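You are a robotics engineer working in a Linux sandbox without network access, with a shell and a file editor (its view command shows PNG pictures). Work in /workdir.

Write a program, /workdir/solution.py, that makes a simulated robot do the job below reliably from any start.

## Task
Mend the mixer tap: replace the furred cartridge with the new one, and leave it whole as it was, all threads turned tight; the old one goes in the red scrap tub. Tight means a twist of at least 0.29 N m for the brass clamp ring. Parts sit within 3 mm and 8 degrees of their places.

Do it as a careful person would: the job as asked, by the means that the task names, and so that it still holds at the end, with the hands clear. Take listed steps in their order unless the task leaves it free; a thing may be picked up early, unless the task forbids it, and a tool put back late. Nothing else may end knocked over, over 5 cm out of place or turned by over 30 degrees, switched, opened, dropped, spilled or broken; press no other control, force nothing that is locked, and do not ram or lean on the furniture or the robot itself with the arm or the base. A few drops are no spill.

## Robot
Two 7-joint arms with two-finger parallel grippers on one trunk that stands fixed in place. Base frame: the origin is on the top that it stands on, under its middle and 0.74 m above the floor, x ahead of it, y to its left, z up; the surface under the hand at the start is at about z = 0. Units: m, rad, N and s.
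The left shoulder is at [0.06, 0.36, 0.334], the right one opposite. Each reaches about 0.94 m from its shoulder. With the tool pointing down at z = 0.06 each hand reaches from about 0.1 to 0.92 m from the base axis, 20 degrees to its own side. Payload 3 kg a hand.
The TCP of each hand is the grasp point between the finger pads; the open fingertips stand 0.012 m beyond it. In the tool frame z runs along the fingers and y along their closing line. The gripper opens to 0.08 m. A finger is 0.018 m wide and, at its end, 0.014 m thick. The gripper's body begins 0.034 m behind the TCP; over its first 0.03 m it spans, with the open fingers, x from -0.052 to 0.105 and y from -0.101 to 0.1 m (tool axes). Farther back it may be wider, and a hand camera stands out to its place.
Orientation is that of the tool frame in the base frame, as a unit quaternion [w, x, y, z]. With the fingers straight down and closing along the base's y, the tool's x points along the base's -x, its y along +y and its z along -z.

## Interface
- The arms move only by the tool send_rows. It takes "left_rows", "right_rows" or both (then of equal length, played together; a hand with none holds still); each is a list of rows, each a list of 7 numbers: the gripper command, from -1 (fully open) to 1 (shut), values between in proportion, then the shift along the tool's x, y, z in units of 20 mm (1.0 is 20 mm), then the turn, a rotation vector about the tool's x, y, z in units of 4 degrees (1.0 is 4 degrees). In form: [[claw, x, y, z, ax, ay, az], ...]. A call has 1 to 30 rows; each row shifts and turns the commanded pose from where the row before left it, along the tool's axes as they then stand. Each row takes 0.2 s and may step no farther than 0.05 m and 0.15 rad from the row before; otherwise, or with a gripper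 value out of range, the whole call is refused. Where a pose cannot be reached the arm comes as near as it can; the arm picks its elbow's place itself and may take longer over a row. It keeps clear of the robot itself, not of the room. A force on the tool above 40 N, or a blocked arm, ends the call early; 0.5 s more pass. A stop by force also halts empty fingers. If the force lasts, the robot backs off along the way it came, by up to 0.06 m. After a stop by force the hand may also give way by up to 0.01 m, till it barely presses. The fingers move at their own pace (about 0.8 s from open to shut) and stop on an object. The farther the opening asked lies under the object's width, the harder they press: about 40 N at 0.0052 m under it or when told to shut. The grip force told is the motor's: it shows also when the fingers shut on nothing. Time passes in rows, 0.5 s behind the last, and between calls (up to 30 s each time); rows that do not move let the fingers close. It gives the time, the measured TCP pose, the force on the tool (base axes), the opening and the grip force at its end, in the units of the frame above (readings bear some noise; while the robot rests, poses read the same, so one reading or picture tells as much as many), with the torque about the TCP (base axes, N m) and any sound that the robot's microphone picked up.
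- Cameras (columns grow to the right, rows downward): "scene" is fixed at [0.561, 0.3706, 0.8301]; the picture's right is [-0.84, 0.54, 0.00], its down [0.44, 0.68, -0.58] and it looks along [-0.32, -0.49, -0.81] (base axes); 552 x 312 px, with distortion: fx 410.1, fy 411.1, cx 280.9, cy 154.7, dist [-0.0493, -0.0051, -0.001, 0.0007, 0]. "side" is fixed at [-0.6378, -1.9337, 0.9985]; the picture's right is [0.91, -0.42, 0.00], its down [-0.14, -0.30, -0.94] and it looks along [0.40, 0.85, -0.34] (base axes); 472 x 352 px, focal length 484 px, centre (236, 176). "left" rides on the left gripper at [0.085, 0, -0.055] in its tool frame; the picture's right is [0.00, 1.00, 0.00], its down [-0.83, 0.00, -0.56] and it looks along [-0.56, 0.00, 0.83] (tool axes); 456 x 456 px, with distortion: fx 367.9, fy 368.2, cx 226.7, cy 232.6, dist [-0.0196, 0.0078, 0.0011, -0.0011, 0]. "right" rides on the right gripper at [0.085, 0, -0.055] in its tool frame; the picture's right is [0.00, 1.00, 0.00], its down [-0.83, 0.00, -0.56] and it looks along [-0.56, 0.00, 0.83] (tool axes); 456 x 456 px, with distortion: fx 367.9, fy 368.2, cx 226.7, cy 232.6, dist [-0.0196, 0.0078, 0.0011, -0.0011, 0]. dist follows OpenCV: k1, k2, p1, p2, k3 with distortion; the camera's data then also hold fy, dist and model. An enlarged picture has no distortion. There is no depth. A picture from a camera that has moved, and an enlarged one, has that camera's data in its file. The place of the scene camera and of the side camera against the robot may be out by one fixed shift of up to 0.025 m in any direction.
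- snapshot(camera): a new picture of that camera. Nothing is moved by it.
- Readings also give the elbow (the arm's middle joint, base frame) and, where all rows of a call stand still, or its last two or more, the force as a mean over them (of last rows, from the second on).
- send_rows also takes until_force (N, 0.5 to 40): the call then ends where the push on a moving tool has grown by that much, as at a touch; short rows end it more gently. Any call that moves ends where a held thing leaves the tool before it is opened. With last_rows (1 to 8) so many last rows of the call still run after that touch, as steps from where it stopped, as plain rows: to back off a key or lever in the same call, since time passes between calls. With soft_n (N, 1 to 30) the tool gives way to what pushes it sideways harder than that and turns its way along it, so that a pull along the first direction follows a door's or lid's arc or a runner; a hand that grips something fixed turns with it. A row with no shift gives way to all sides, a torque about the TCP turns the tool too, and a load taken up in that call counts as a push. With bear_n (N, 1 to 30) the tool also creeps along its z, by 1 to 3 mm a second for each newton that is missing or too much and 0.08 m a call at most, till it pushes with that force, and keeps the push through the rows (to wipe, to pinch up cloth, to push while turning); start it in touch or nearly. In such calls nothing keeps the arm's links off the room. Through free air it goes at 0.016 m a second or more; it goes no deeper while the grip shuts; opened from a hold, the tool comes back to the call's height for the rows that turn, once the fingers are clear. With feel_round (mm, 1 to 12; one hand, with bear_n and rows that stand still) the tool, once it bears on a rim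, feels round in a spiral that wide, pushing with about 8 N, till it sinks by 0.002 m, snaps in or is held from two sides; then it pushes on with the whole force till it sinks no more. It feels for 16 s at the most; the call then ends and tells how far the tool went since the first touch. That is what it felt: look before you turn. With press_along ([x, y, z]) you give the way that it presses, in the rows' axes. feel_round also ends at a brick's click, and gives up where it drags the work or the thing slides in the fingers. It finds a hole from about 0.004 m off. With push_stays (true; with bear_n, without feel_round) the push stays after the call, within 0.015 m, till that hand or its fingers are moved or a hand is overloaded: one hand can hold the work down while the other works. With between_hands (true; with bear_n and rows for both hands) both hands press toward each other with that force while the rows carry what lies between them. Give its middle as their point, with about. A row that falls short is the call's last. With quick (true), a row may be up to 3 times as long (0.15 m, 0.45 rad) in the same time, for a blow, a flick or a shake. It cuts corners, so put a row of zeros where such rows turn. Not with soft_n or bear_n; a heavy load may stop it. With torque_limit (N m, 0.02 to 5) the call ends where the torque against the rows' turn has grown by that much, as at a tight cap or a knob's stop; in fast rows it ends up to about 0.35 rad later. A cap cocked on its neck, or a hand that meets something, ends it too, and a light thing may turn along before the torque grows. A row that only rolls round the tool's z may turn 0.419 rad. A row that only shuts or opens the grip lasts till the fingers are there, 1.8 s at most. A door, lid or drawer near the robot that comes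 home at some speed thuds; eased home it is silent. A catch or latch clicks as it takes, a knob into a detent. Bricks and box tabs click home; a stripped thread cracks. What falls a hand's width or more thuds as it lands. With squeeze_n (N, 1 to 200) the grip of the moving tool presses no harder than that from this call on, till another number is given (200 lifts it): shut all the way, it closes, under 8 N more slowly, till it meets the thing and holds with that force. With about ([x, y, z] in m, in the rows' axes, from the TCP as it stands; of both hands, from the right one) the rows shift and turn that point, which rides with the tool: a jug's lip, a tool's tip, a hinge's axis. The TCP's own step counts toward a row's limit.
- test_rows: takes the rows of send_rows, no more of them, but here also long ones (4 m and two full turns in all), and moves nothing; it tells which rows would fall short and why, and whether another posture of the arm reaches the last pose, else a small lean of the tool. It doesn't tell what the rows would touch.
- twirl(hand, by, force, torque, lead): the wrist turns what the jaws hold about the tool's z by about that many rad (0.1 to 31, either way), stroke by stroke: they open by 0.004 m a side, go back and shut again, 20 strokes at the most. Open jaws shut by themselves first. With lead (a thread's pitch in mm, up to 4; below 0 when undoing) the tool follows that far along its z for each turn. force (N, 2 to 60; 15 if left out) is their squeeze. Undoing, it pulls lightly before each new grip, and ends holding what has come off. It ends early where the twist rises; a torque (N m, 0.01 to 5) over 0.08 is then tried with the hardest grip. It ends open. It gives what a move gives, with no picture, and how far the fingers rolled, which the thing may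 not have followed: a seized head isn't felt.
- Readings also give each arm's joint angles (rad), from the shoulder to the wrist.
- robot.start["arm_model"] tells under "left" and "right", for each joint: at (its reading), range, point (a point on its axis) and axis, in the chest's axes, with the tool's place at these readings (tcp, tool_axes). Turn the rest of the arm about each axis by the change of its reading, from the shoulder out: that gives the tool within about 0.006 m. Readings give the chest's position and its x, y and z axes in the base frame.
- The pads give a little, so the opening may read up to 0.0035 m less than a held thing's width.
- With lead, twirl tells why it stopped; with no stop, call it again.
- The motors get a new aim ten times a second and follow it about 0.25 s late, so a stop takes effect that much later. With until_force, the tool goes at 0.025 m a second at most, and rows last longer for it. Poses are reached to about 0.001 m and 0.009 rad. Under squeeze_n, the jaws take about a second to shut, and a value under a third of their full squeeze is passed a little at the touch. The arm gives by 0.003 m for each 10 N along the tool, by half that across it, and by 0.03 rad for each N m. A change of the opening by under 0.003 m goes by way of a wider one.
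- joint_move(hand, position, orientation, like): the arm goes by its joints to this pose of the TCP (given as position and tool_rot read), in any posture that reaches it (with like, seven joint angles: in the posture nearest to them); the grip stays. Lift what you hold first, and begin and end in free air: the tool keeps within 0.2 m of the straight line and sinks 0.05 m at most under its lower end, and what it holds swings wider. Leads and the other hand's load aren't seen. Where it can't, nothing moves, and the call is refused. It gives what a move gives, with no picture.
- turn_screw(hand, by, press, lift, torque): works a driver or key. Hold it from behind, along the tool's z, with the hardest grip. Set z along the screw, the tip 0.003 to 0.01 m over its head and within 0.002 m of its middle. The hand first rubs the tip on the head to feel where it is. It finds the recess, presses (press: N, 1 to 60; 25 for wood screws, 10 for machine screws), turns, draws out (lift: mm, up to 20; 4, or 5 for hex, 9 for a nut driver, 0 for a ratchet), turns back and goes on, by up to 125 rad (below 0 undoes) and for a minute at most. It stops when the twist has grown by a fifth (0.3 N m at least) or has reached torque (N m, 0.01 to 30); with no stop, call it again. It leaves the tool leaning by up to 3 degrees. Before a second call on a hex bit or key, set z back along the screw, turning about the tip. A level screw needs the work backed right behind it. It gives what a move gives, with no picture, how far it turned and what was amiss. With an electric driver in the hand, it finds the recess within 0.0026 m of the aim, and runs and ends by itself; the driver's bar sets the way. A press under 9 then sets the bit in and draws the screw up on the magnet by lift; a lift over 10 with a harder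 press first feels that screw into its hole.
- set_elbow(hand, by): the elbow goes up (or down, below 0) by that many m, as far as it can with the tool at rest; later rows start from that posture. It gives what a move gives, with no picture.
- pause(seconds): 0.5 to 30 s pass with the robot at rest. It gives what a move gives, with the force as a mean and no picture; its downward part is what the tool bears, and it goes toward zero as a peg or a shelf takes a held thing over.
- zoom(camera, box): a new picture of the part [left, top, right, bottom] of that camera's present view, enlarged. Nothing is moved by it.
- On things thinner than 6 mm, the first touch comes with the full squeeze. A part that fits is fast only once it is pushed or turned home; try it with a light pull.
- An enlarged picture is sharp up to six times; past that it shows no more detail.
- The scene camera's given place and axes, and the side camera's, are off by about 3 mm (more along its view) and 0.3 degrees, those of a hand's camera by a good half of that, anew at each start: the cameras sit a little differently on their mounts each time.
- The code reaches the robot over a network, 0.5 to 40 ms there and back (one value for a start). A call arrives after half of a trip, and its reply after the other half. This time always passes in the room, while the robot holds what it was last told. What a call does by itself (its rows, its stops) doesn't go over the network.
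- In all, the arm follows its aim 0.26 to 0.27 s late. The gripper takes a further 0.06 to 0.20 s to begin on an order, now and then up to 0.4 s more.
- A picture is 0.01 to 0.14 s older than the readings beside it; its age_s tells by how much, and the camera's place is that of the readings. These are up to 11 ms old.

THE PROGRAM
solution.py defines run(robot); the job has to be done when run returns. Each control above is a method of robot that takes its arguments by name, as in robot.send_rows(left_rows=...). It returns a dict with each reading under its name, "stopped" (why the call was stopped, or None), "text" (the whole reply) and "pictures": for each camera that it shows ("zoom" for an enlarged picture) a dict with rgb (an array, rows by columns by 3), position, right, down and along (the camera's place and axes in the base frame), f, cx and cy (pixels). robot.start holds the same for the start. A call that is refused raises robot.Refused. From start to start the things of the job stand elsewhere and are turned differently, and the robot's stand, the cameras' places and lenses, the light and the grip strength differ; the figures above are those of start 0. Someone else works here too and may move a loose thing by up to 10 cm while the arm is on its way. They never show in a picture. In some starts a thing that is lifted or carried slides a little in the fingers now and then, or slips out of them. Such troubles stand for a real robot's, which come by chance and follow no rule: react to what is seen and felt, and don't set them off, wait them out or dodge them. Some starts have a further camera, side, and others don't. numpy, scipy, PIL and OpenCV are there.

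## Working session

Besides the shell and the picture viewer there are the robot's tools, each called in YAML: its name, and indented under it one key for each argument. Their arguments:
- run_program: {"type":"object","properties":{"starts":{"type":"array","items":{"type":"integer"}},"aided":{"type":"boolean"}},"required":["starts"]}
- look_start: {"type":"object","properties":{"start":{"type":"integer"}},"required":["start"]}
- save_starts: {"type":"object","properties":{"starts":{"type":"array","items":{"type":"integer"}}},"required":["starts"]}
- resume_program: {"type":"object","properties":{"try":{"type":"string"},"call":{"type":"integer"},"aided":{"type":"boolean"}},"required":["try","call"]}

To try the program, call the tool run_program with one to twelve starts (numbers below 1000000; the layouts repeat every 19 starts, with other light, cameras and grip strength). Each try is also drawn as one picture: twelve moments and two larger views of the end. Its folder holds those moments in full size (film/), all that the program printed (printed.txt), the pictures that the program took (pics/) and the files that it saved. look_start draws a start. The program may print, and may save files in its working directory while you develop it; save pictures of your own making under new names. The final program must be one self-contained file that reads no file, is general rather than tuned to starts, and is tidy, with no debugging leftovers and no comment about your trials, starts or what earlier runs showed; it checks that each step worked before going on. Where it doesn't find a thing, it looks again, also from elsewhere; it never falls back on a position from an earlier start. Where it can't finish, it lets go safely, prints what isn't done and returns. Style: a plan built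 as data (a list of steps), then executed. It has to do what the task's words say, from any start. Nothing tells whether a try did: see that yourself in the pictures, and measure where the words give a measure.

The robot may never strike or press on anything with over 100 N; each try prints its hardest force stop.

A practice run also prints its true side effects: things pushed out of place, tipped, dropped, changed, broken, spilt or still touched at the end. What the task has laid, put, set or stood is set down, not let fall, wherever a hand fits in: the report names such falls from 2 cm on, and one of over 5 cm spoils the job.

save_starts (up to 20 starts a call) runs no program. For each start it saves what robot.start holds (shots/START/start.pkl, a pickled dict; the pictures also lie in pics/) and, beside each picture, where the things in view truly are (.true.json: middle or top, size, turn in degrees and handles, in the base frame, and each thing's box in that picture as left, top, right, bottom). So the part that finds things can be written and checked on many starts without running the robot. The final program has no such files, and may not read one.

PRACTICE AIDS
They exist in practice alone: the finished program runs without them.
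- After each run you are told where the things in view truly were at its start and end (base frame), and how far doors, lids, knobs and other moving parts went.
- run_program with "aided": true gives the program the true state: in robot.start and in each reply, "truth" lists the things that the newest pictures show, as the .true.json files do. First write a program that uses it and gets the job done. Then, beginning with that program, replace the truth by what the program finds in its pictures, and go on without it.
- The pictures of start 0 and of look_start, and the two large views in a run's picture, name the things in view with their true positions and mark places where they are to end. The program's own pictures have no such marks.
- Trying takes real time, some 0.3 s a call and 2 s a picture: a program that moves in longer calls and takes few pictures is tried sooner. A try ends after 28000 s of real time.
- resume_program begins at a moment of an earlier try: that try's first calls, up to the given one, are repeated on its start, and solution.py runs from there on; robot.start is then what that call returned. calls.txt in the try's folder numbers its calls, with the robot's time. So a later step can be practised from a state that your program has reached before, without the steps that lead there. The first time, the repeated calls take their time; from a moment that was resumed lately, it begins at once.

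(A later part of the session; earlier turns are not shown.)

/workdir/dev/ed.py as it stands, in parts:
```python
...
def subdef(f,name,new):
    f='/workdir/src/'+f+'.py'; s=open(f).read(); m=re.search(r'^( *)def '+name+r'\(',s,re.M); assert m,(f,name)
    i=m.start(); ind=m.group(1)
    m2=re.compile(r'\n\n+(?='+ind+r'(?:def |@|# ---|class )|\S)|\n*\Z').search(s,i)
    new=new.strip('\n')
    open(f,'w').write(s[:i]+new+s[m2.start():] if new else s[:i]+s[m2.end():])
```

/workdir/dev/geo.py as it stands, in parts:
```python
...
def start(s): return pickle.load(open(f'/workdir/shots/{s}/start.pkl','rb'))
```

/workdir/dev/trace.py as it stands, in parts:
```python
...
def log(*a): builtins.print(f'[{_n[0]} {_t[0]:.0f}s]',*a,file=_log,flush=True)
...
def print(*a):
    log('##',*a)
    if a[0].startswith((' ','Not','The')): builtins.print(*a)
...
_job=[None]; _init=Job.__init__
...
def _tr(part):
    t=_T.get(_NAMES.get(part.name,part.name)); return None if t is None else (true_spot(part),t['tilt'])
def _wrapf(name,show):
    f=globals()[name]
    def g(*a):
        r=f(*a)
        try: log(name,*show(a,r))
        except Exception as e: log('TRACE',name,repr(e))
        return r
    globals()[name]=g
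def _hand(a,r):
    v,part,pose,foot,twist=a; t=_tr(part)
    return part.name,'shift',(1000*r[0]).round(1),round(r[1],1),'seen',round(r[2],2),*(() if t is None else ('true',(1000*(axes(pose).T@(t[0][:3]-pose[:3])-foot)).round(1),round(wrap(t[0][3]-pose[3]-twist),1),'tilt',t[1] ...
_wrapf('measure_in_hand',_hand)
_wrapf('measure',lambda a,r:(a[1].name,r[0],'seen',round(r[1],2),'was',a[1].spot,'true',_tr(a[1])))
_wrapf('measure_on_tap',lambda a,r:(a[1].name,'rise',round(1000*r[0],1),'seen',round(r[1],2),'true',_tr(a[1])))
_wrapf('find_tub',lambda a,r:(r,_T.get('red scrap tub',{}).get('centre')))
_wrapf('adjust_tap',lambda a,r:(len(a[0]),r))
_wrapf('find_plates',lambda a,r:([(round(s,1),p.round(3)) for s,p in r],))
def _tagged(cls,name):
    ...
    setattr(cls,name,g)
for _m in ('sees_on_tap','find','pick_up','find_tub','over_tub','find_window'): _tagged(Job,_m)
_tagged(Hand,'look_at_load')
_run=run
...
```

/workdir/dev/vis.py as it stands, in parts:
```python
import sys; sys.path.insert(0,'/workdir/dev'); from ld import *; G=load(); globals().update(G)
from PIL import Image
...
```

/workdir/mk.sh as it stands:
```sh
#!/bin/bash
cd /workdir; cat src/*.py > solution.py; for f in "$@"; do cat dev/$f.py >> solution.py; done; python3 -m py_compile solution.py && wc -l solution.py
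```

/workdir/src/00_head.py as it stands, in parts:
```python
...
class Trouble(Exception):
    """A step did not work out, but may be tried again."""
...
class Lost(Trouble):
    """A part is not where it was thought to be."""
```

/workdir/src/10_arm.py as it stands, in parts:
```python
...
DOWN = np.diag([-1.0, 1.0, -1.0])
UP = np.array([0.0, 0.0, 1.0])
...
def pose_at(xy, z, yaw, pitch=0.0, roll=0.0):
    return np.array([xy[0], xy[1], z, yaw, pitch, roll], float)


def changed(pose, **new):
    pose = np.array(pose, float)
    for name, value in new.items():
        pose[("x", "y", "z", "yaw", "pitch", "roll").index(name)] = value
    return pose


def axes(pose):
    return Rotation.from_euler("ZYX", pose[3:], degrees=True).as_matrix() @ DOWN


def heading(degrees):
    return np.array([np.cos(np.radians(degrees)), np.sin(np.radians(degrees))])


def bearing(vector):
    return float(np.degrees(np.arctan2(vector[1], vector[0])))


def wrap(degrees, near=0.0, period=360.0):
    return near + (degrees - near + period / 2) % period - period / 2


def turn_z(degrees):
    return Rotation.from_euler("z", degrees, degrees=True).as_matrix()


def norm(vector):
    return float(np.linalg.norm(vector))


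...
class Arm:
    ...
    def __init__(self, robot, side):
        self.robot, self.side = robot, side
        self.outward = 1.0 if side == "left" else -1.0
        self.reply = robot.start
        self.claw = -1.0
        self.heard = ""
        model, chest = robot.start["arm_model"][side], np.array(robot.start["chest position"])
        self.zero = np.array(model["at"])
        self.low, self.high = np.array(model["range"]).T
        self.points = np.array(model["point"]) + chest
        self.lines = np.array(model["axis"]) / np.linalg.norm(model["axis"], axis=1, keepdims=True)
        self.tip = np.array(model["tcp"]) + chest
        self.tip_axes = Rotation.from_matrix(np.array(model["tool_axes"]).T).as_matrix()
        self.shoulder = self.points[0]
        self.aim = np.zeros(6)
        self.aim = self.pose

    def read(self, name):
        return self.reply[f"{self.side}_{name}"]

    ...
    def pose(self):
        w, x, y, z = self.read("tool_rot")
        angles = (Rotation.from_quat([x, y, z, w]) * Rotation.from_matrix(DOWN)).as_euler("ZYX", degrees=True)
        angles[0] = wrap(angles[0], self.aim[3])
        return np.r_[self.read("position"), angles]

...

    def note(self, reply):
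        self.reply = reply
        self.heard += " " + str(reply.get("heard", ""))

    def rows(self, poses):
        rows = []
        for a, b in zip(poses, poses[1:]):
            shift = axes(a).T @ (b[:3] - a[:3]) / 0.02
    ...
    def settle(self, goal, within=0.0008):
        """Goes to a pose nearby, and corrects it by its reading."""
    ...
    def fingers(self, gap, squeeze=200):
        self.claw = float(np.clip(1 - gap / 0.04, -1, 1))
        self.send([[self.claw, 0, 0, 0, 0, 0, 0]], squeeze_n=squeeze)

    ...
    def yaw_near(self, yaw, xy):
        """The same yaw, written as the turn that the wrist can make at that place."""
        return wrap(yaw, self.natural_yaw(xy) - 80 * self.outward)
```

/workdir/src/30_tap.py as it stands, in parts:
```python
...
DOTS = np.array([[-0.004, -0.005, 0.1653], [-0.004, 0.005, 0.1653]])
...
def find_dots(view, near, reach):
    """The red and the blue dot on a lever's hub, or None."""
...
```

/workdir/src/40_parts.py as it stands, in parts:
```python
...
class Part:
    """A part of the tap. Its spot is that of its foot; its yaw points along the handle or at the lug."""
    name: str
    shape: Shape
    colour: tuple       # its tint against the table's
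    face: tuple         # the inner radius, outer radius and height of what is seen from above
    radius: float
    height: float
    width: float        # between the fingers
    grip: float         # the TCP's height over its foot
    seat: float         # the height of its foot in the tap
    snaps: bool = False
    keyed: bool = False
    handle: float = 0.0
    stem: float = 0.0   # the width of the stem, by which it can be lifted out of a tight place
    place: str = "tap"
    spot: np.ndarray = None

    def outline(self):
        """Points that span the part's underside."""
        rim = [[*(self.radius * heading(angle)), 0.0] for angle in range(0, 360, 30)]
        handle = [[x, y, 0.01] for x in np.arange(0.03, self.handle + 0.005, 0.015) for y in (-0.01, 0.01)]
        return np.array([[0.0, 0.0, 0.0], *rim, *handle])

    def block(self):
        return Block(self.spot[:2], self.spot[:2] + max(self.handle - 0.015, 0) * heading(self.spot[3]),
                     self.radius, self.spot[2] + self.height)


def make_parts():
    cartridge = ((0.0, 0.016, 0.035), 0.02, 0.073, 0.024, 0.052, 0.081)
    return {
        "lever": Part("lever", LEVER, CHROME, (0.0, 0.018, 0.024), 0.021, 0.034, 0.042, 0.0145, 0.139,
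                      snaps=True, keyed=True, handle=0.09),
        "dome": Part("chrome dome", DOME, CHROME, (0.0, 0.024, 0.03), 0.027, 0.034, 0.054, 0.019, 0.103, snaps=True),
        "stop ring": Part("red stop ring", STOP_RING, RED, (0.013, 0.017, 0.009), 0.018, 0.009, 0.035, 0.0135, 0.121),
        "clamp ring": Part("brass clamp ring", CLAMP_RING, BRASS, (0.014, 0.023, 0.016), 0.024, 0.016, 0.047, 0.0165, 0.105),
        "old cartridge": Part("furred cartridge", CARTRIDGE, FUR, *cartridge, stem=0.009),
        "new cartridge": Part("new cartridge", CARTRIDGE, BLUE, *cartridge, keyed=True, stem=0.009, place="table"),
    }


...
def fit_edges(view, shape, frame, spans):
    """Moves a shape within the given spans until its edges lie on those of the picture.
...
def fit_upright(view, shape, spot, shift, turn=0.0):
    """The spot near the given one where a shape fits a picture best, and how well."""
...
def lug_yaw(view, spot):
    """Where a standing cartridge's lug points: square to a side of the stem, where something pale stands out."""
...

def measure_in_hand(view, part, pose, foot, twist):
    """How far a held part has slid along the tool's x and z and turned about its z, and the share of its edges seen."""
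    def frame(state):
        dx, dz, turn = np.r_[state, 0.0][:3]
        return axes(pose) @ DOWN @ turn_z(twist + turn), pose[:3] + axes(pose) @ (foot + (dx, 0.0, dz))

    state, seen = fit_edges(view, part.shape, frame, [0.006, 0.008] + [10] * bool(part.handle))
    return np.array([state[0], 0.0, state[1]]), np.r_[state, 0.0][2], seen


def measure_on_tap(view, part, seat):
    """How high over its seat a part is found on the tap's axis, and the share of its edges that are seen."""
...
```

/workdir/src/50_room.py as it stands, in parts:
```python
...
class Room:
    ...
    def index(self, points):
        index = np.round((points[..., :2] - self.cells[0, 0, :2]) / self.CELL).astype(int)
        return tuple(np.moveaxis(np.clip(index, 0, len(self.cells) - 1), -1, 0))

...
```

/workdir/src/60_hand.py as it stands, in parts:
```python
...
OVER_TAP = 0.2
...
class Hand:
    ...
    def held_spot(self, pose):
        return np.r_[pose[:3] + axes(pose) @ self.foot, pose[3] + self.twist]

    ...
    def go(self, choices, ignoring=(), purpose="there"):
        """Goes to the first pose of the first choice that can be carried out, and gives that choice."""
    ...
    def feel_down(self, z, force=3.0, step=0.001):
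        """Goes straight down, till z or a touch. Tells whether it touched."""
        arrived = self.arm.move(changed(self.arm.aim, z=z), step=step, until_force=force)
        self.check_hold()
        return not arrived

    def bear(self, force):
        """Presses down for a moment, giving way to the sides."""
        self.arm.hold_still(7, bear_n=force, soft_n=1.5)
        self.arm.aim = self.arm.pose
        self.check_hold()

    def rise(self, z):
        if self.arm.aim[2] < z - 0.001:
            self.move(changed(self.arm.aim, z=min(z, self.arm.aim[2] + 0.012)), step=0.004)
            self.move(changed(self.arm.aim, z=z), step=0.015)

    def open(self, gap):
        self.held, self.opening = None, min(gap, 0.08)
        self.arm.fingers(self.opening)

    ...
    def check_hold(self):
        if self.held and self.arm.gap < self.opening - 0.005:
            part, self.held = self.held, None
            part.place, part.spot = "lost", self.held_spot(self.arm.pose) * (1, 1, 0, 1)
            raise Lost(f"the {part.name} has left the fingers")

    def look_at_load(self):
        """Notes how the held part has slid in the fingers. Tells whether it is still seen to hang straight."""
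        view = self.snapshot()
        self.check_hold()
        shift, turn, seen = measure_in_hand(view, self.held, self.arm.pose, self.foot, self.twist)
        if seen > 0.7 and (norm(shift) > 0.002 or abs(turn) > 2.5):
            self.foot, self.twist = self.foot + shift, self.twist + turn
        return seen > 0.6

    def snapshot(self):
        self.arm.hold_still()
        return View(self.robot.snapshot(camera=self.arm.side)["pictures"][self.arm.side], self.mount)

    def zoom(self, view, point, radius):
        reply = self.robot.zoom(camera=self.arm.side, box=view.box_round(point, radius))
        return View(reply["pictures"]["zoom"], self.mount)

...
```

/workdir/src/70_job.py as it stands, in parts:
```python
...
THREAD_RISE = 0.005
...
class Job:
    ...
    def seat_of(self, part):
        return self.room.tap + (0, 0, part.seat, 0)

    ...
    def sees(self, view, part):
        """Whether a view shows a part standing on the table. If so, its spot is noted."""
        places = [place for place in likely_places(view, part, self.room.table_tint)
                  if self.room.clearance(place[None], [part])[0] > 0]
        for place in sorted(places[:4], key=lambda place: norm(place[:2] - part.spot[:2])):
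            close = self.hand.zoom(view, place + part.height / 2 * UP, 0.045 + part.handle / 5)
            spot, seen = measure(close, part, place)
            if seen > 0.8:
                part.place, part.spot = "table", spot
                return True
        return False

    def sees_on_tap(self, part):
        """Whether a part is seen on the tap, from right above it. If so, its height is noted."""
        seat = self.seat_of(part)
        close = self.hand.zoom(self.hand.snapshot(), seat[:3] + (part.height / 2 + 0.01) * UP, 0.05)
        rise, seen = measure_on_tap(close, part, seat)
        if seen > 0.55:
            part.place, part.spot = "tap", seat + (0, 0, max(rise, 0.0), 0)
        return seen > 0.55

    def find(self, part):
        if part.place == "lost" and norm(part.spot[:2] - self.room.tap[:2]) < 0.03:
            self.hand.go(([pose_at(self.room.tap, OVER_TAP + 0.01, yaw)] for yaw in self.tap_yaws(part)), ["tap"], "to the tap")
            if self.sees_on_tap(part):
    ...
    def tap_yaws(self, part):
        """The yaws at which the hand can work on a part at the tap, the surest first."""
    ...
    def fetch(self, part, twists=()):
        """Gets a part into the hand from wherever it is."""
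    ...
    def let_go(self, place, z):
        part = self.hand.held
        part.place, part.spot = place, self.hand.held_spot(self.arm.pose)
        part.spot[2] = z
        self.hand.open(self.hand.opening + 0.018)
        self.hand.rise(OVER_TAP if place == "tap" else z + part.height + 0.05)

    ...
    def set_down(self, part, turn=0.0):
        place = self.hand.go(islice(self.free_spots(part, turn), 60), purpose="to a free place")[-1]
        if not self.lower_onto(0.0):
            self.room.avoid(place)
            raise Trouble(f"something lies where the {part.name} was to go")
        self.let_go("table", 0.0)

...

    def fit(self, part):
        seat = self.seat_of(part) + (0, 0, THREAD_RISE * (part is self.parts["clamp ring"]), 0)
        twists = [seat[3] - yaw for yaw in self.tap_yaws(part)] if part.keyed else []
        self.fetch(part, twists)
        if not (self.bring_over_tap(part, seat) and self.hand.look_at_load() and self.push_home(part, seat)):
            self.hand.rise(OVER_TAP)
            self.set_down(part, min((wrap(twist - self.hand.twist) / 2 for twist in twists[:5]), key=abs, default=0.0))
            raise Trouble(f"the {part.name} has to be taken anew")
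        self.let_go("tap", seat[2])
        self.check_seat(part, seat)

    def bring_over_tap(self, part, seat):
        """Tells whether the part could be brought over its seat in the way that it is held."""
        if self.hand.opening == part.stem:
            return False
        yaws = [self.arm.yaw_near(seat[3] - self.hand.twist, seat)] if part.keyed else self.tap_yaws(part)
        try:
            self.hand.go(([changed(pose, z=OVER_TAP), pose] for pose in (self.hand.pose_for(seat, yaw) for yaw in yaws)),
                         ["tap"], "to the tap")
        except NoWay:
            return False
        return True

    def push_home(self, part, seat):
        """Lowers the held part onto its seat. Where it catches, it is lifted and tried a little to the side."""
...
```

View /tmp/m.png

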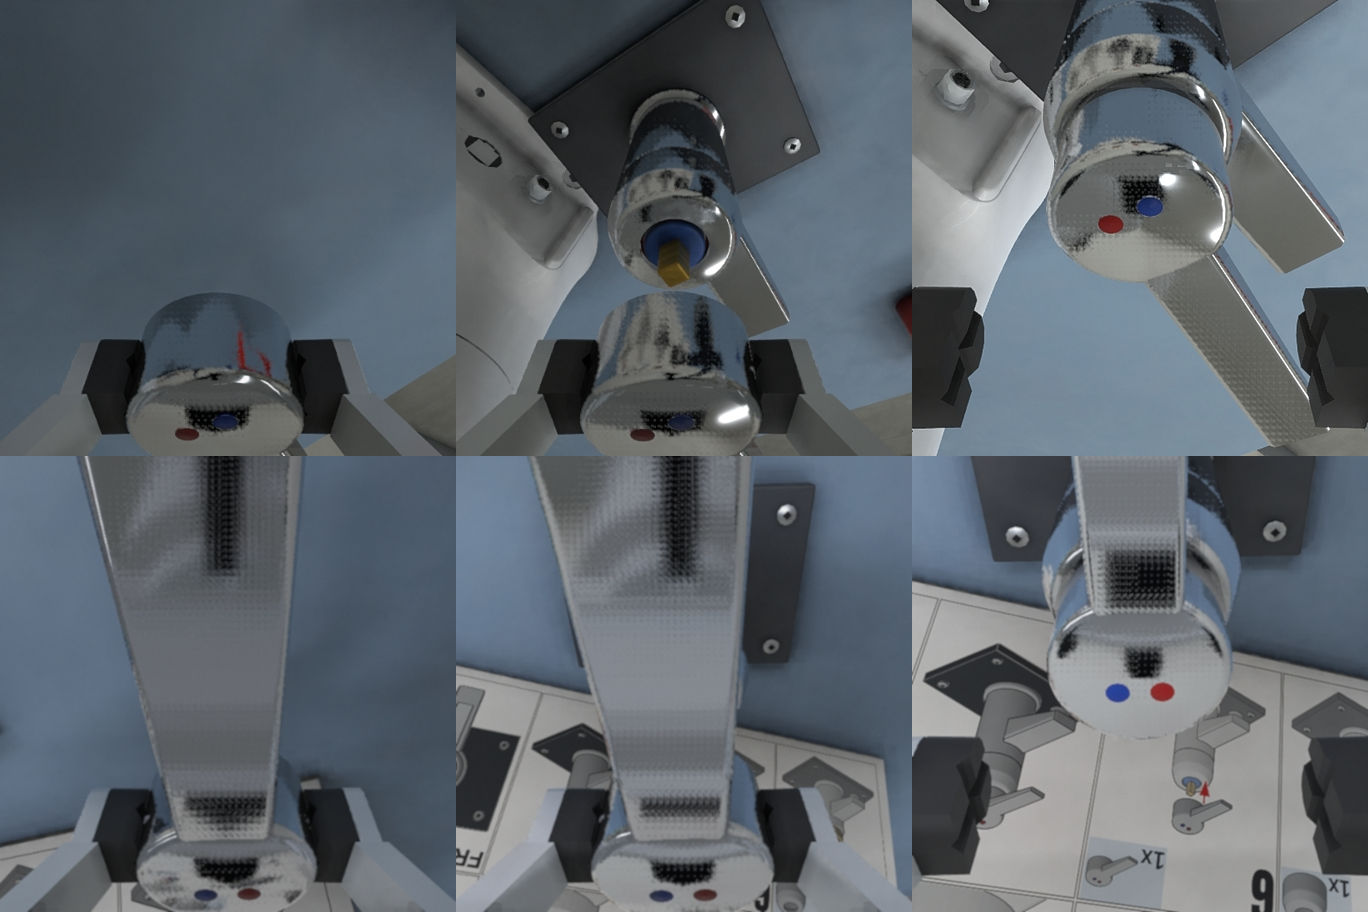

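```bash
cd /workdir && cat > /tmp/e.py <<'EOF'
import sys; sys.path.insert(0,'/workdir/dev'); from ed import *
sub('10_arm','        self.heard = ""\n','        self.snapped = False\n')
subdef('10_arm','note','''
    def note(self, reply):
        """Keeps a reply, and whether the last that was heard of a catch was its taking or its letting go."""
        self.reply = reply
        for sound in re.findall("snap|pop", str(reply.get("heard"))):
            self.snapped = sound == "snap"
''')
sub('40_parts','''    stem: float = 0.0 ''','''    bore: float = 0.0   # the width of the hole in its top
    stem: float = 0.0 ''')
sub('40_parts','''0.054, 0.019, 0.103, snaps=True),''','''0.054, 0.019, 0.103,
                     snaps=True, bore=0.028),''')
sub('40_parts','''LUG = ''','''HUB_TOP = 0.0263
LUG = ''')
subdef('40_parts','measure','''
def lever_by_dots(view, place):
    """The spot of a lever that stands near a place, as the dots on its hub tell it; None if they are not seen."""
    dots = find_dots(view, place + HUB_TOP * UP, 0.012)
    if dots is None:
        return None
    yaw = bearing(dots[1] - dots[0]) - 90
    return np.r_[dots.mean(axis=0)[:2] - DOTS[0, 0] * heading(yaw), place[2], yaw]


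def measure(view, part, guess):
    """The spot of a part that stands near a guessed one in an enlarged view, and the share of its edges that are seen."""
    if part.handle:
        spot = lever_by_dots(view, guess[:3])
        return (guess, 0.0) if spot is None else fit_upright(view, part.shape, spot, 0.002, 8)
    spot, seen = fit_upright(view, part.shape, guess, 0.007)
    return changed(spot, yaw=lug_yaw(view, spot)) if part.keyed else spot, seen
''')
subdef('40_parts','measure_in_hand','''
def measure_in_hand(view, part, pose, foot, twist):
    """How far a held part has slid along the tool's x and z, and the share of its edges that are seen."""
    def frame(state):
        dx, dz, turn = np.r_[state, 0.0][:3]
        return axes(pose) @ DOWN @ turn_z(twist + turn), pose[:3] + axes(pose) @ (foot + (dx, 0.0, dz))

    state, seen = fit_edges(view, part.shape, frame, [0.006, 0.008] + [6] * bool(part.handle))
    return np.array([state[0], 0.0, state[1]]), seen
''')
subdef('60_hand','look_at_load','''
    def look_at_load(self):
        """Notes how the held part has slid and turned in the fingers. Tells whether it is still seen to hang straight."""
        view = self.snapshot()
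        self.check_hold()
        if self.held.handle:
            believed = self.held_spot(self.arm.pose)
            spot = lever_by_dots(self.zoom(view, believed[:3] + HUB_TOP * UP, 0.02), believed[:3])
            if spot is not None and abs(turn := wrap(spot[3] - believed[3])) > 2.5:
                self.twist += turn
        shift, seen = measure_in_hand(view, self.held, self.arm.pose, self.foot, self.twist)
        if seen > 0.7 and norm(shift) > 0.002:
            self.foot = self.foot + shift
        return seen > 0.6
''')
sub('60_hand','''    def rise(self, z):''','''    def press_till_snap(self):
        for force in (14.0, 16.0, 20.0):
            if not self.arm.snapped:
                self.bear(force)

    def rise(self, z):''')
sub('70_job','measure(close, part, place)','measure(close, part, np.r_[place, part.spot[3]])')
subdef('70_job','sees_on_tap','''
    def sees_on_tap(self, part):
        """Whether a part is seen on the tap, from right above it. If so, its height and a lever's yaw are noted."""
        seat = self.seat_of(part)
        close = self.hand.zoom(self.hand.snapshot(), seat[:3] + (part.height / 2 + 0.01) * UP, 0.05)
        if part.handle:
            seat[3] = wrap(measure(close, part, seat)[0][3], seat[3])
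        rise, seen = measure_on_tap(close, part, seat)
        if seen > 0.55:
            part.place, part.spot = "tap", seat + (0, 0, max(rise, 0.0), 0)
        return seen > 0.55
''')
subdef('70_job','fit','''
    def fit(self, part):
        seat = self.seat_of(part) + (0, 0, THREAD_RISE * part.threaded, 0)
        twists = [] if part.threaded else [seat[3] - yaw for yaw in self.tap_yaws(part)]
        self.fetch(part, twists)
        self.arm.snapped = False
        if not (self.bring_over_tap(part, seat) and self.hand.look_at_load() and self.push_home(part, seat)):
            self.hand.rise(OVER_TAP)
            self.set_down(part, min((wrap(twist - self.hand.twist) / 2 for twist in twists[:5]), key=abs, default=0.0))
            raise Trouble(f"the {part.name} has to be taken anew")
        if part.snaps:
            self.hand.press_till_snap()
        self.let_go("tap", seat[2])
        self.check_seat(part, seat)
        if part.snaps and not self.arm.snapped:
            self.press_with_fingertips(part)
            self.check_seat(part, seat)
''')
sub('70_job','''        yaws = [self.arm.yaw_near(seat[3] - self.hand.twist, seat)] if part.keyed else self.tap_yaws(part)
''','''        yaws = [] if part.threaded else [self.arm.yaw_near(seat[3] - self.hand.twist, seat)]
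        yaws += [] if part.keyed else self.tap_yaws(part)
''')
subdef('70_job','check_seat','''
    def press_with_fingertips(self, part):
        top = part.spot[2] + part.height
        self.hand.open(part.bore)
        self.arm.settle(pose_at(part.spot, top + 0.022, self.arm.aim[3]))
        self.hand.feel_down(top - 0.004)
        self.hand.press_till_snap()
        self.hand.rise(OVER_TAP)
        self.hand.open(0.07)
        if not self.arm.snapped:
            raise Trouble(f"the {part.name} does not snap on")

    def check_seat(self, part, seat):
        if not self.sees_on_tap(part):
            part.place = "lost"
            raise Lost(f"the {part.name} is not seen on the tap")
        if part.spot[2] > seat[2] + 0.003 or abs(part.spot[3] - seat[3]) > 4.5:
            raise Trouble(f"the {part.name} does not sit right")
        part.spot = seat
''')
sub('40_parts','''    snaps: bool = False
''','''    snaps: bool = False
    threaded: bool = False
''')
sub('40_parts','''0.047, 0.0165, 0.105),''','''0.047, 0.0165, 0.105,
                           threaded=True),''')
EOF
python3 /tmp/e.py
python3 - <<'EOF'
p='/workdir/dev/trace.py'; s=open(p).read()
s=s.replace("(1000*r[0]).round(1),round(r[1],1),'seen',round(r[2],2)","(1000*r[0]).round(1),'seen',round(r[1],2)")
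s=s.replace("_wrapf('find_tub'","_wrapf('lever_by_dots',lambda a,r:(r,_tr(_job[0].parts['lever'])))\n_wrapf('find_tub'")
s=s.replace("_wrapf('find_plates',lambda a,r:([(round(s,1),p.round(3)) for s,p in r],))","_wrapf('find_plates',lambda a,r:([(float(round(s,1)),p.round(3).tolist()) for s,p in r],))")
open(p,'w').write(s)
EOF
cat > dev/sm.py <<'EOF'
import sys,re,glob
for f in sorted(glob.glob(f'/workdir/runs/{sys.argv[1]}_start*/log.txt'),key=lambda f:int(re.search(r'start(\d+)',f).group(1))):
    L=open(f).read().split('\n'); print('==',f.split('/')[-2]); steps=[]; sounds=''
    for i,l in enumerate(L):
        if re.search(r'## [a-zA-Z]',l): steps.append(re.match(r'\[(\d+) (\d+)s',l).group(2))
        if '##  ' in l or 'Not done' in l or 'MOVED' in l or 'REFUSED' in l or 'Error' in l or 'TRACE' in l: print('  ',l[:170])
        elif 'HEARD' in l:
            h=l[l.index('HEARD')+6:].split('  ')[0].strip(); sounds+=f" {h[:30]}@{l[1:l.index(' ')]}"
        elif 'measure_in_hand' in l and 'true' in l:
            v=[float(x) for x in re.findall(r'-?\d+\.?\d*',l[l.index('true'):])]
            seen=float(re.search(r'seen (\S+)',l).group(1))
            if abs(v[0])>2 or abs(v[2])>2 or v[4]>1 or seen<0.75: print('   SLID',l[:150])
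        elif 'measure_on_tap' in l and float(re.search(r'seen (\S+)',l).group(1))<0.72: print('  ',l[:150])
        if 'STOP' in l and 'by as much as was asked' not in l and 'torque against' not in l and 'twist' not in l: print('  ',l[:14],l[l.index('STOP'):][:130])
    gf=re.findall(r"'gf', ([\d.]+)",'\n'.join(L))
    print('   sounds',sounds,'| gf',gf[:1]); print('   times',' '.join(steps),'| tests failed',sum('test:' in l for l in L))
EOF
./mk.sh trace && python3 dev/sm.py 019
```

```text
1567 solution.py
== 019_start1
   [463 543s]     STOP stopped in row 3 (left hand): the torque grew by the amount asked; the commanded pose is now the measured one   
   [513 582s] ##   tightened to 0.39 N m
   sounds  pop@98 pop@118 snap@569 | gf ['33.8']
   times 0 2 30 63 94 122 288 325 329 370 410 587 621 659 695 700 | tests failed 80
== 019_start7
   [222 298s] ##   the new cartridge has to be taken anew
   [337 464s]     STOP stopped in row 5 (left hand): the torque grew by the amount asked; the commanded pose is now the measured one   
   [432 534s] ##   tightened to 0.41 N m
   sounds  pop@37 pop@57 snap@488 snap@516 pop@517 | gf ['37.9']
   times 0 3 34 64 92 119 228 262 266 347 383 539 572 610 645 649 | tests failed 8
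```

```bash
cd /workdir && sed -i "s/'torque against' not in l/'torque grew' not in l/" dev/sm.py
```

```text
(no output)
```

run_program:
  starts: [0,2,4,6,9,10,11,12,13,14,15,16]
  aided: true

```text
start 0: the program ran to its end; ended at 766 s after 697 calls; force stops 0; side effects: none; picture: runs/021_start0/film.png
truly, at the start (base frame, m): new cartridge middle [0.245, -0.167, 0.036], turned 152.0 degrees; chrome dome middle [0.34, 0.0, 0.12], turned -90.0 degrees; mixer lever middle [0.306, 0.0, 0.155], turned -90.0 degrees; red scrap tub top [0.055, -0.16, 0.004], turned 96.0 degrees; leaflet middle [0.524, -0.058, 0.133], turned -90.0 degrees
truly, at the end (base frame, m): new cartridge middle [0.338, 0.0, 0.117], turned -91.0 degrees; chrome dome middle [0.34, 0.0, 0.12], turned -90.0 degrees; mixer lever middle [0.65, 0.285, 0.012], turned -98.0 degrees
  tightened to 0.38 N m
  the lever has left the fingers
  the lever is nowhere to be seen
  the lever is nowhere to be seen
  the lever is nowhere to be seen
  the lever is nowhere to be seen
  the lever is nowhere to be seen
Not done: fit the lever; take the hand away

start 2: the program ran to its end; ended at 645 s after 506 calls; force stops 0; side effects: none; picture: runs/021_start2/film.png
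truly, at the start (base frame, m): new cartridge middle [0.136, -0.012, 0.036], turned -124.0 degrees; chrome dome middle [0.01, -0.15, 0.12], turned 90.0 degrees; mixer lever middle [0.043, -0.15, 0.155], turned 90.0 degrees; red scrap tub top [0.295, 0.01, 0.004], turned -84.0 degrees
truly, at the end (base frame, m): new cartridge middle [0.011, -0.149, 0.117], turned 90.0 degrees; chrome dome middle [0.01, -0.15, 0.12], turned 85.0 degrees; mixer lever middle [0.043, -0.15, 0.155], turned 90.0 degrees; furred cartridge middle [0.296, 0.009, 0.04], turned 130.0 degrees; red scrap tub top [0.295, 0.01, 0.004], turned -84.0 degrees; leaflet middle [-0.231, -0.23, 0.133], turned 76.0 degrees; red scrap tub middle [0.295, 0.01, 0.02], turned 96.0 degrees
  tightened to 0.47 N m
The tap is mended.

start 4: the program ran to its end; ended at 1006 s after 925 calls; force stops 0; side effects: none; picture: runs/021_start4/film.png
truly, at the start (base frame, m): new cartridge middle [0.123, -0.122, 0.036], turned 133.0 degrees; chrome dome middle [0.01, -0.2, 0.12], turned 90.0 degrees; mixer lever middle [0.044, -0.2, 0.155], turned 90.0 degrees; red scrap tub top [0.295, -0.04, 0.004], turned -84.0 degrees; red scrap tub middle [0.295, -0.04, 0.02], turned 96.0 degrees
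truly, at the end (base frame, m): new cartridge middle [0.011, -0.2, 0.117], turned 89.0 degrees; chrome dome middle [0.01, -0.2, 0.12], turned 82.0 degrees; mixer lever middle [0.301, -0.246, 0.017], turned 39.0 degrees; furred cartridge middle [0.295, -0.041, 0.04], turned 95.0 degrees; red scrap tub top [0.295, -0.04, 0.004], turned -84.0 degrees; red scrap tub middle [0.295, -0.04, 0.02], turned 96.0 degrees
  the new cartridge has to be taken anew
  tightened to 0.39 N m
  the lever has to be taken anew
  the lever has to be taken anew
  the lever has to be taken anew
  the lever has to be taken anew
  the lever has to be taken anew
  the lever has to be taken anew
Not done: fit the lever; take the hand away

start 6: the program ran to its end; ended at 674 s after 601 calls; force stops 0; side effects: none; picture: runs/021_start6/film.png
truly, at the start (base frame, m): new cartridge middle [0.162, 0.054, 0.036], turned 84.0 degrees; chrome dome middle [0.06, -0.2, 0.12], turned 90.0 degrees; mixer lever middle [0.094, -0.2, 0.155], turned 90.0 degrees; red scrap tub top [0.345, -0.04, 0.004], turned -84.0 degrees; red scrap tub middle [0.345, -0.04, 0.02], turned 96.0 degrees
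truly, at the end (base frame, m): new cartridge middle [0.061, -0.2, 0.117], turned 90.0 degrees; chrome dome middle [0.06, -0.2, 0.12], turned 90.0 degrees; mixer lever middle [0.094, -0.2, 0.155], turned 90.0 degrees; furred cartridge middle [0.347, -0.04, 0.04], turned 106.0 degrees; red scrap tub top [0.345, -0.04, 0.004], turned -84.0 degrees; leaflet middle [-0.204, -0.277, 0.133], turned 84.0 degrees; red scrap tub middle [0.345, -0.04, 0.02], turned 96.0 degrees
  tightened to 0.40 N m
The tap is mended.

start 9: the program ran to its end; ended at 581 s after 454 calls; force stops 1, the hardest at 40 N; side effects: none; picture: runs/021_start9/film.png
truly, at the start (base frame, m): new cartridge middle [0.37, -0.243, 0.036], turned 151.0 degrees; chrome dome middle [0.34, 0.0, 0.12], turned -90.0 degrees; mixer lever middle [0.306, 0.0, 0.155], turned -90.0 degrees; red scrap tub top [0.055, -0.16, 0.004], turned 96.0 degrees; leaflet middle [0.602, 0.012, 0.133], turned -83.0 degrees
truly, at the end (base frame, m): new cartridge middle [0.338, 0.0, 0.117], turned -90.0 degrees; chrome dome middle [0.34, 0.0, 0.12], turned -90.0 degrees; mixer lever middle [0.307, -0.001, 0.155], turned -88.0 degrees; red scrap tub top [0.055, -0.16, 0.004], turned 96.0 degrees; leaflet middle [0.602, 0.012, 0.133], turned -83.0 degrees; red scrap tub middle [0.055, -0.16, 0.02], turned -84.0 degrees
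  tightened to 0.44 N m
The tap is mended.

start 10: the program ran to its end; ended at 694 s after 612 calls; force stops 0; side effects: none; picture: runs/021_start10/film.png
truly, at the start (base frame, m): new cartridge middle [0.253, -0.256, 0.036], turned -142.0 degrees; chrome dome middle [0.34, 0.0, 0.12], turned -90.0 degrees; mixer lever middle [0.306, 0.0, 0.155], turned -90.0 degrees; red scrap tub top [0.055, -0.16, 0.004], turned 96.0 degrees; leaflet middle [0.53, -0.093, 0.133], turned -89.0 degrees
truly, at the end (base frame, m): new cartridge middle [0.338, 0.0, 0.117], turned -90.0 degrees; chrome dome middle [0.34, 0.0, 0.12], turned -80.0 degrees; mixer lever middle [0.307, 0.0, 0.155], turned -89.0 degrees; furred cartridge middle [0.054, -0.16, 0.04], turned -128.0 degrees; red scrap tub top [0.055, -0.16, 0.004], turned 96.0 degrees; leaflet middle [0.53, -0.093, 0.133], turned -89.0 degrees; red scrap tub middle [0.055, -0.16, 0.02], turned -84.0 degrees
  tightened to 0.39 N m
The tap is mended.

start 11: the program ran to its end; ended at 654 s after 682 calls; force stops 0; side effects: none; picture: runs/021_start11/film.png
truly, at the start (base frame, m): new cartridge middle [0.113, 0.078, 0.036], turned -152.0 degrees; chrome dome middle [0.01, -0.15, 0.12], turned 90.0 degrees; mixer lever middle [0.044, -0.15, 0.155], turned 90.0 degrees; red scrap tub top [0.295, 0.01, 0.004], turned -84.0 degrees; red scrap tub middle [0.295, 0.01, 0.02], turned 96.0 degrees
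truly, at the end (base frame, m): new cartridge middle [0.012, -0.15, 0.117], turned 90.0 degrees; chrome dome middle [0.01, -0.15, 0.12], turned 87.0 degrees; mixer lever middle [0.043, -0.149, 0.155], turned 91.0 degrees; furred cartridge middle [0.297, 0.009, 0.04], turned 130.0 degrees; red scrap tub top [0.295, 0.01, 0.004], turned -84.0 degrees; leaflet middle [-0.2, -0.142, 0.133], turned 78.0 degrees; red scrap tub middle [0.295, 0.01, 0.02], turned 96.0 degrees
  the fingers met something on their way round the new cartridge
  tightened to 0.38 N m
The tap is mended.

start 12: the program ran to its end; ended at 659 s after 536 calls; force stops 0; side effects: none; picture: runs/021_start12/film.png
truly, at the start (base frame, m): new cartridge middle [0.22, -0.116, 0.036], turned -130.0 degrees; chrome dome middle [0.34, 0.0, 0.12], turned -90.0 degrees; mixer lever middle [0.306, 0.0, 0.155], turned -90.0 degrees; red scrap tub top [0.055, -0.16, 0.004], turned 96.0 degrees; leaflet middle [0.589, 0.084, 0.133], turned -104.0 degrees
truly, at the end (base frame, m): new cartridge middle [0.339, 0.0, 0.117], turned -89.0 degrees; red stop ring middle [0.34, 0.0, 0.126], turned -74.0 degrees; chrome dome middle [0.34, 0.0, 0.12], turned -84.0 degrees; mixer lever middle [0.484, 0.171, 0.017], turned 171.0 degrees; furred cartridge middle [0.055, -0.161, 0.04], turned -128.0 degrees; red scrap tub top [0.055, -0.16, 0.004], turned 96.0 degrees; leaflet middle [0.589, 0.084, 0.133], turned -104.0 degrees; red scrap tub middle [0.055, -0.16, 0.02], turned -84.0 degrees
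  tightened to 0.42 N m
  the lever has left the fingers
  the fingers did not find the lever
  the fingers did not find the lever
  the fingers did not find the lever
  the fingers did not find the lever
  the fingers did not find the lever
Not done: fit the lever; take the hand away

start 13: the program ran to its end; ended at 570 s after 440 calls; force stops 0; side effects: none; picture: runs/021_start13/film.png
truly, at the start (base frame, m): new cartridge middle [0.225, -0.09, 0.036], turned -7.0 degrees; chrome dome middle [0.34, 0.0, 0.12], turned -90.0 degrees; mixer lever middle [0.306, 0.0, 0.155], turned -90.0 degrees; red scrap tub top [0.055, -0.16, 0.004], turned 96.0 degrees; leaflet middle [0.622, -0.052, 0.133], turned -95.0 degrees
truly, at the end (base frame, m): new cartridge middle [0.338, 0.0, 0.117], turned -91.0 degrees; chrome dome middle [0.34, 0.0, 0.12], turned -83.0 degrees; mixer lever middle [0.306, 0.0, 0.155], turned -90.0 degrees; red scrap tub top [0.055, -0.16, 0.004], turned 96.0 degrees; leaflet middle [0.622, -0.052, 0.133], turned -95.0 degrees; red scrap tub middle [0.055, -0.16, 0.02], turned -84.0 degrees
  tightened to 0.39 N m
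The tap is mended.

start 14: the program ran to its end; ended at 613 s after 505 calls; force stops 0; side effects: none; picture: runs/021_start14/film.png
truly, at the start (base frame, m): new cartridge middle [0.263, -0.238, 0.036], turned -141.0 degrees; chrome dome middle [0.34, 0.0, 0.12], turned -90.0 degrees; mixer lever middle [0.306, 0.0, 0.155], turned -90.0 degrees; red scrap tub top [0.055, -0.16, 0.004], turned 96.0 degrees; leaflet middle [0.556, 0.099, 0.133], turned -99.0 degrees
truly, at the end (base frame, m): new cartridge middle [0.339, 0.001, 0.117], turned -87.0 degrees; chrome dome middle [0.34, 0.0, 0.12], turned -91.0 degrees; mixer lever middle [0.307, 0.0, 0.155], turned -89.0 degrees; furred cartridge middle [0.055, -0.16, 0.04], turned -128.0 degrees; red scrap tub top [0.055, -0.16, 0.004], turned 96.0 degrees; leaflet middle [0.556, 0.099, 0.133], turned -99.0 degrees; red scrap tub middle [0.055, -0.16, 0.02], turned -84.0 degrees
  tightened to 0.41 N m
The tap is mended.

start 15: the program ran to its end; ended at 653 s after 540 calls; force stops 1, the hardest at 40 N; side effects: none; picture: runs/021_start15/film.png
truly, at the start (base frame, m): new cartridge middle [0.287, -0.201, 0.036], turned -59.0 degrees; chrome dome middle [0.34, 0.0, 0.12], turned -90.0 degrees; mixer lever middle [0.306, 0.0, 0.155], turned -90.0 degrees; red scrap tub top [0.055, -0.16, 0.004], turned 96.0 degrees; leaflet middle [0.565, 0.126, 0.133], turned -91.0 degrees
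truly, at the end (base frame, m): new cartridge middle [0.339, -0.001, 0.117], turned -91.0 degrees; chrome dome middle [0.34, 0.0, 0.12], turned -85.0 degrees; mixer lever middle [0.307, 0.0, 0.155], turned -90.0 degrees; red scrap tub top [0.055, -0.16, 0.004], turned 96.0 degrees; leaflet middle [0.565, 0.126, 0.133], turned -91.0 degrees; red scrap tub middle [0.055, -0.16, 0.02], turned -84.0 degrees
  tightened to 0.39 N m
  the fingers did not find the chrome dome
The tap is mended.

start 16: the program ran to its end; ended at 614 s after 610 calls; force stops 0; side effects: none; picture: runs/021_start16/film.png
truly, at the start (base frame, m): new cartridge middle [0.214, -0.228, 0.036], turned 3.0 degrees; chrome dome middle [0.34, 0.0, 0.12], turned -90.0 degrees; mixer lever middle [0.306, 0.0, 0.155], turned -90.0 degrees; red scrap tub top [0.055, -0.16, 0.004], turned 96.0 degrees; leaflet middle [0.52, 0.096, 0.133], turned -92.0 degrees
truly, at the end (base frame, m): new cartridge middle [0.338, 0.0, 0.117], turned -87.0 degrees; chrome dome middle [0.34, 0.0, 0.12], turned -90.0 degrees; mixer lever middle [0.306, 0.0, 0.155], turned -89.0 degrees; furred cartridge middle [0.055, -0.16, 0.04], turned -128.0 degrees; red scrap tub top [0.055, -0.16, 0.004], turned 96.0 degrees; leaflet middle [0.52, 0.096, 0.133], turned -92.0 degrees; red scrap tub middle [0.055, -0.16, 0.02], turned -84.0 degrees
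  something lies where the red stop ring was to go
  tightened to 0.43 N m
The tap is mended.
```

```bash
cd /workdir && python3 dev/sm.py 021
```

```text
== 021_start0
   [178 251s] REFUSED joint_move it found no way there; nothing moved
   SLID [184 256s] measure_in_hand furred cartridge shift [-1.   0.   2.8] seen 0.92 true [ 0.4 -1.4  2.2] 2.5 tilt 0
   [356 474s] ##   tightened to 0.38 N m
   [432 575s]     STOP stopped in row 10 (left hand): the held thing left the tool; the commanded pose is now the measured one HEARD thud q[-0.8 -0.
   [432 575s] ##   the lever has left the fingers
   [486 612s] ##   the lever is nowhere to be seen
   [538 651s] ##   the lever is nowhere to be seen
   [590 688s] ##   the lever is nowhere to be seen
   [642 726s] ##   the lever is nowhere to be seen
   [694 763s] ##   the lever is nowhere to be seen
   [696 766s] ## Not done: fit the lever; take the hand away
   sounds  pop@36 pop@55 snap@410 thud q[-0.8 -0.3@432 | gf ['40.2']
   times 0 3 32 63 91 119 230 266 270 311 349 480 516 555 766 | tests failed 8
== 021_start2
   [390 514s] ##   tightened to 0.47 N m
   sounds  pop@38 pop@59 snap@453 snap@497 | gf ['42.5']
   times 0 2 32 61 90 119 252 286 290 338 378 520 560 602 640 645 | tests failed 23
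== 021_start4
   SLID [220 259s] measure_in_hand brass clamp ring shift [-0.8  0.   1.8] seen 1.0 true [-0.2 -0.3  2.1] 108.6 tilt 0
   SLID [285 331s] measure_in_hand new cartridge shift [-1.7  0.   1.2] seen 0.76 true [1.2 0.4 7.5] 0.3 tilt 0
   [290 338s] ##   the new cartridge has to be taken anew
   SLID [340 401s] measure_in_hand brass clamp ring shift [0. 0. 2.] seen 1.0 true [-0.   0.5  2.6] 108.0 tilt 0
   [620 668s] ##   tightened to 0.39 N m
   [690 765s] MOVED mixer lever [0.283, -0.244, 0.017] -> [0.299, -0.253, 0.017] 47.0 tilt 0
   [691 766s] MOVED mixer lever [0.299, -0.253, 0.017] -> [0.359, -0.287, 0.017] 55.0 tilt 0
   [712 784s] REFUSED joint_move it found no way there; nothing moved
   [716 784s] REFUSED joint_move it found no way there; nothing moved
   [726 800s] ##   the lever has to be taken anew
   [746 824s] REFUSED joint_move it found no way there; nothing moved
   [750 824s] REFUSED joint_move it found no way there; nothing moved
   [760 840s] ##   the lever has to be taken anew
   [780 862s] REFUSED joint_move it found no way there; nothing moved
   [784 862s] REFUSED joint_move it found no way there; nothing moved
   [806 878s] ##   the lever has to be taken anew
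   [844 921s] ##   the lever has to be taken anew
   [880 961s] ##   the lever has to be taken anew
   [915 998s] ##   the lever has to be taken anew
   [919 1006s] ## Not done: fit the lever; take the hand away
   sounds  pop@78 pop@104 snap@679 | gf ['29.8']
   times 0 2 33 73 102 131 267 302 306 381 419 675 721 759 1006 | tests failed 122
== 021_start6
   [512 558s] ##   tightened to 0.40 N m
   sounds  pop@103 pop@125 snap@562 snap@591 | gf ['34.6']
   times 0 2 26 57 87 115 266 303 306 342 381 562 598 634 670 674 | tests failed 84
== 021_start9
   [125 162s]     STOP stopped in row 1 (left hand): the force on the tool passed its limit at 40 N (the readings are from after the stop); the comm
   [352 460s] ##   tightened to 0.44 N m
   sounds  pop@38 pop@59 snap@411 snap@444 | gf ['38.0']
   times 0 3 30 61 90 117 232 269 275 312 349 465 500 538 577 581 | tests failed 9
== 021_start10
   [514 575s] ##   tightened to 0.39 N m
   sounds  pop@36 pop@56 snap@572 snap@602 | gf ['30.9']
   times 0 2 30 59 87 112 223 257 264 301 338 580 616 655 689 694 | tests failed 26
== 021_start11
   [213 279s] ##   the fingers met something on their way round the new cartridge
   [581 531s] ##   tightened to 0.38 N m
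   sounds  pop@36 pop@55 snap@641 snap@672 | gf ['34.2']
   times 0 2 31 57 85 113 226 260 263 334 376 536 574 611 650 654 | tests failed 177
== 021_start12
   [408 505s] ##   tightened to 0.42 N m
   [483 600s]     STOP stopped in row 10 (left hand): the held thing left the tool; the commanded pose is now the measured one HEARD thud q[-0.5 -0.
   [483 600s] ##   the lever has left the fingers
   [489 604s] measure_on_tap lever rise -7.2 seen 0.61 true (array([ 0.4788,  0.1379,  0.    , 81.    ]), 0)
   [500 615s] ##   the fingers did not find the lever
   [508 624s] ##   the fingers did not find the lever
   [516 634s] ##   the fingers did not find the lever
   [524 644s] ##   the fingers did not find the lever
   [532 653s] ##   the fingers did not find the lever
   [536 659s] ## Not done: fit the lever; take the hand away
   sounds  pop@38 pop@57 snap@462 thud q[-0.5 -0.4@483 | gf ['37.7']
   times 0 2 31 62 88 117 227 262 265 301 342 510 545 583 659 | tests failed 8
== 021_start13
   [188 243s] REFUSED joint_move it found no way there; nothing moved
   [345 457s] ##   tightened to 0.39 N m
   sounds  pop@38 pop@58 snap@403 snap@430 | gf ['42.8']
   times 0 3 31 61 88 115 223 261 265 314 352 462 494 536 566 570 | tests failed 14
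== 021_start14
   [406 490s] ##   tightened to 0.41 N m
   SLID [465 564s] measure_in_hand chrome dome shift [-2.7  0.   0.8] seen 0.84 true [-1.4  0.1  2.4] -1.5 tilt 2
   sounds  pop@37 pop@59 snap@469 snap@496 | gf ['33.1']
   times 0 3 31 62 90 118 232 268 275 313 350 495 532 577 608 612 | tests failed 26
== 021_start15
   [166 235s]     STOP stopped in row 9 (left hand): the force on the tool passed its limit at 40 N (the readings are from after the stop); the comm
   [195 258s] REFUSED joint_move it found no way there; nothing moved
   [421 507s] ##   tightened to 0.39 N m
   [462 556s] MOVED chrome dome [0.2, -0.101, 0.017] -> [0.225, -0.16, 0.017] -118.0 tilt 0
   [468 562s] ##   the fingers did not find the chrome dome
   sounds  pop@37 pop@59 snap@499 snap@530 | gf ['44.6']
   times 0 3 32 63 91 119 238 274 280 316 355 511 549 613 648 652 | tests failed 25
== 021_start16
   [80 107s] ##   something lies where the red stop ring was to go
   SLID [356 294s] measure_in_hand new cartridge shift [2.4 0.  1.7] seen 0.86 true [-0.6 -0.   5.5] 2.2 tilt 0
   SLID [365 309s] measure_in_hand new cartridge shift [-5.6  0.   6. ] seen 0.93 true [-3.2  0.6  3.3] 2.1 tilt 1
   [510 487s] ##   tightened to 0.43 N m
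   [545 530s] MOVED chrome dome [0.319, 0.16, 0.017] -> [0.328, 0.175, 0.017] -85.0 tilt 1
   [546 531s] MOVED chrome dome [0.328, 0.175, 0.017] -> [0.369, 0.247, 0.017] -85.0 tilt 0
   sounds  pop@36 pop@55 snap@570 snap@600 | gf ['32.0']
   times 0 3 31 60 87 127 234 269 273 321 362 491 525 574 610 614 | tests failed 148
```

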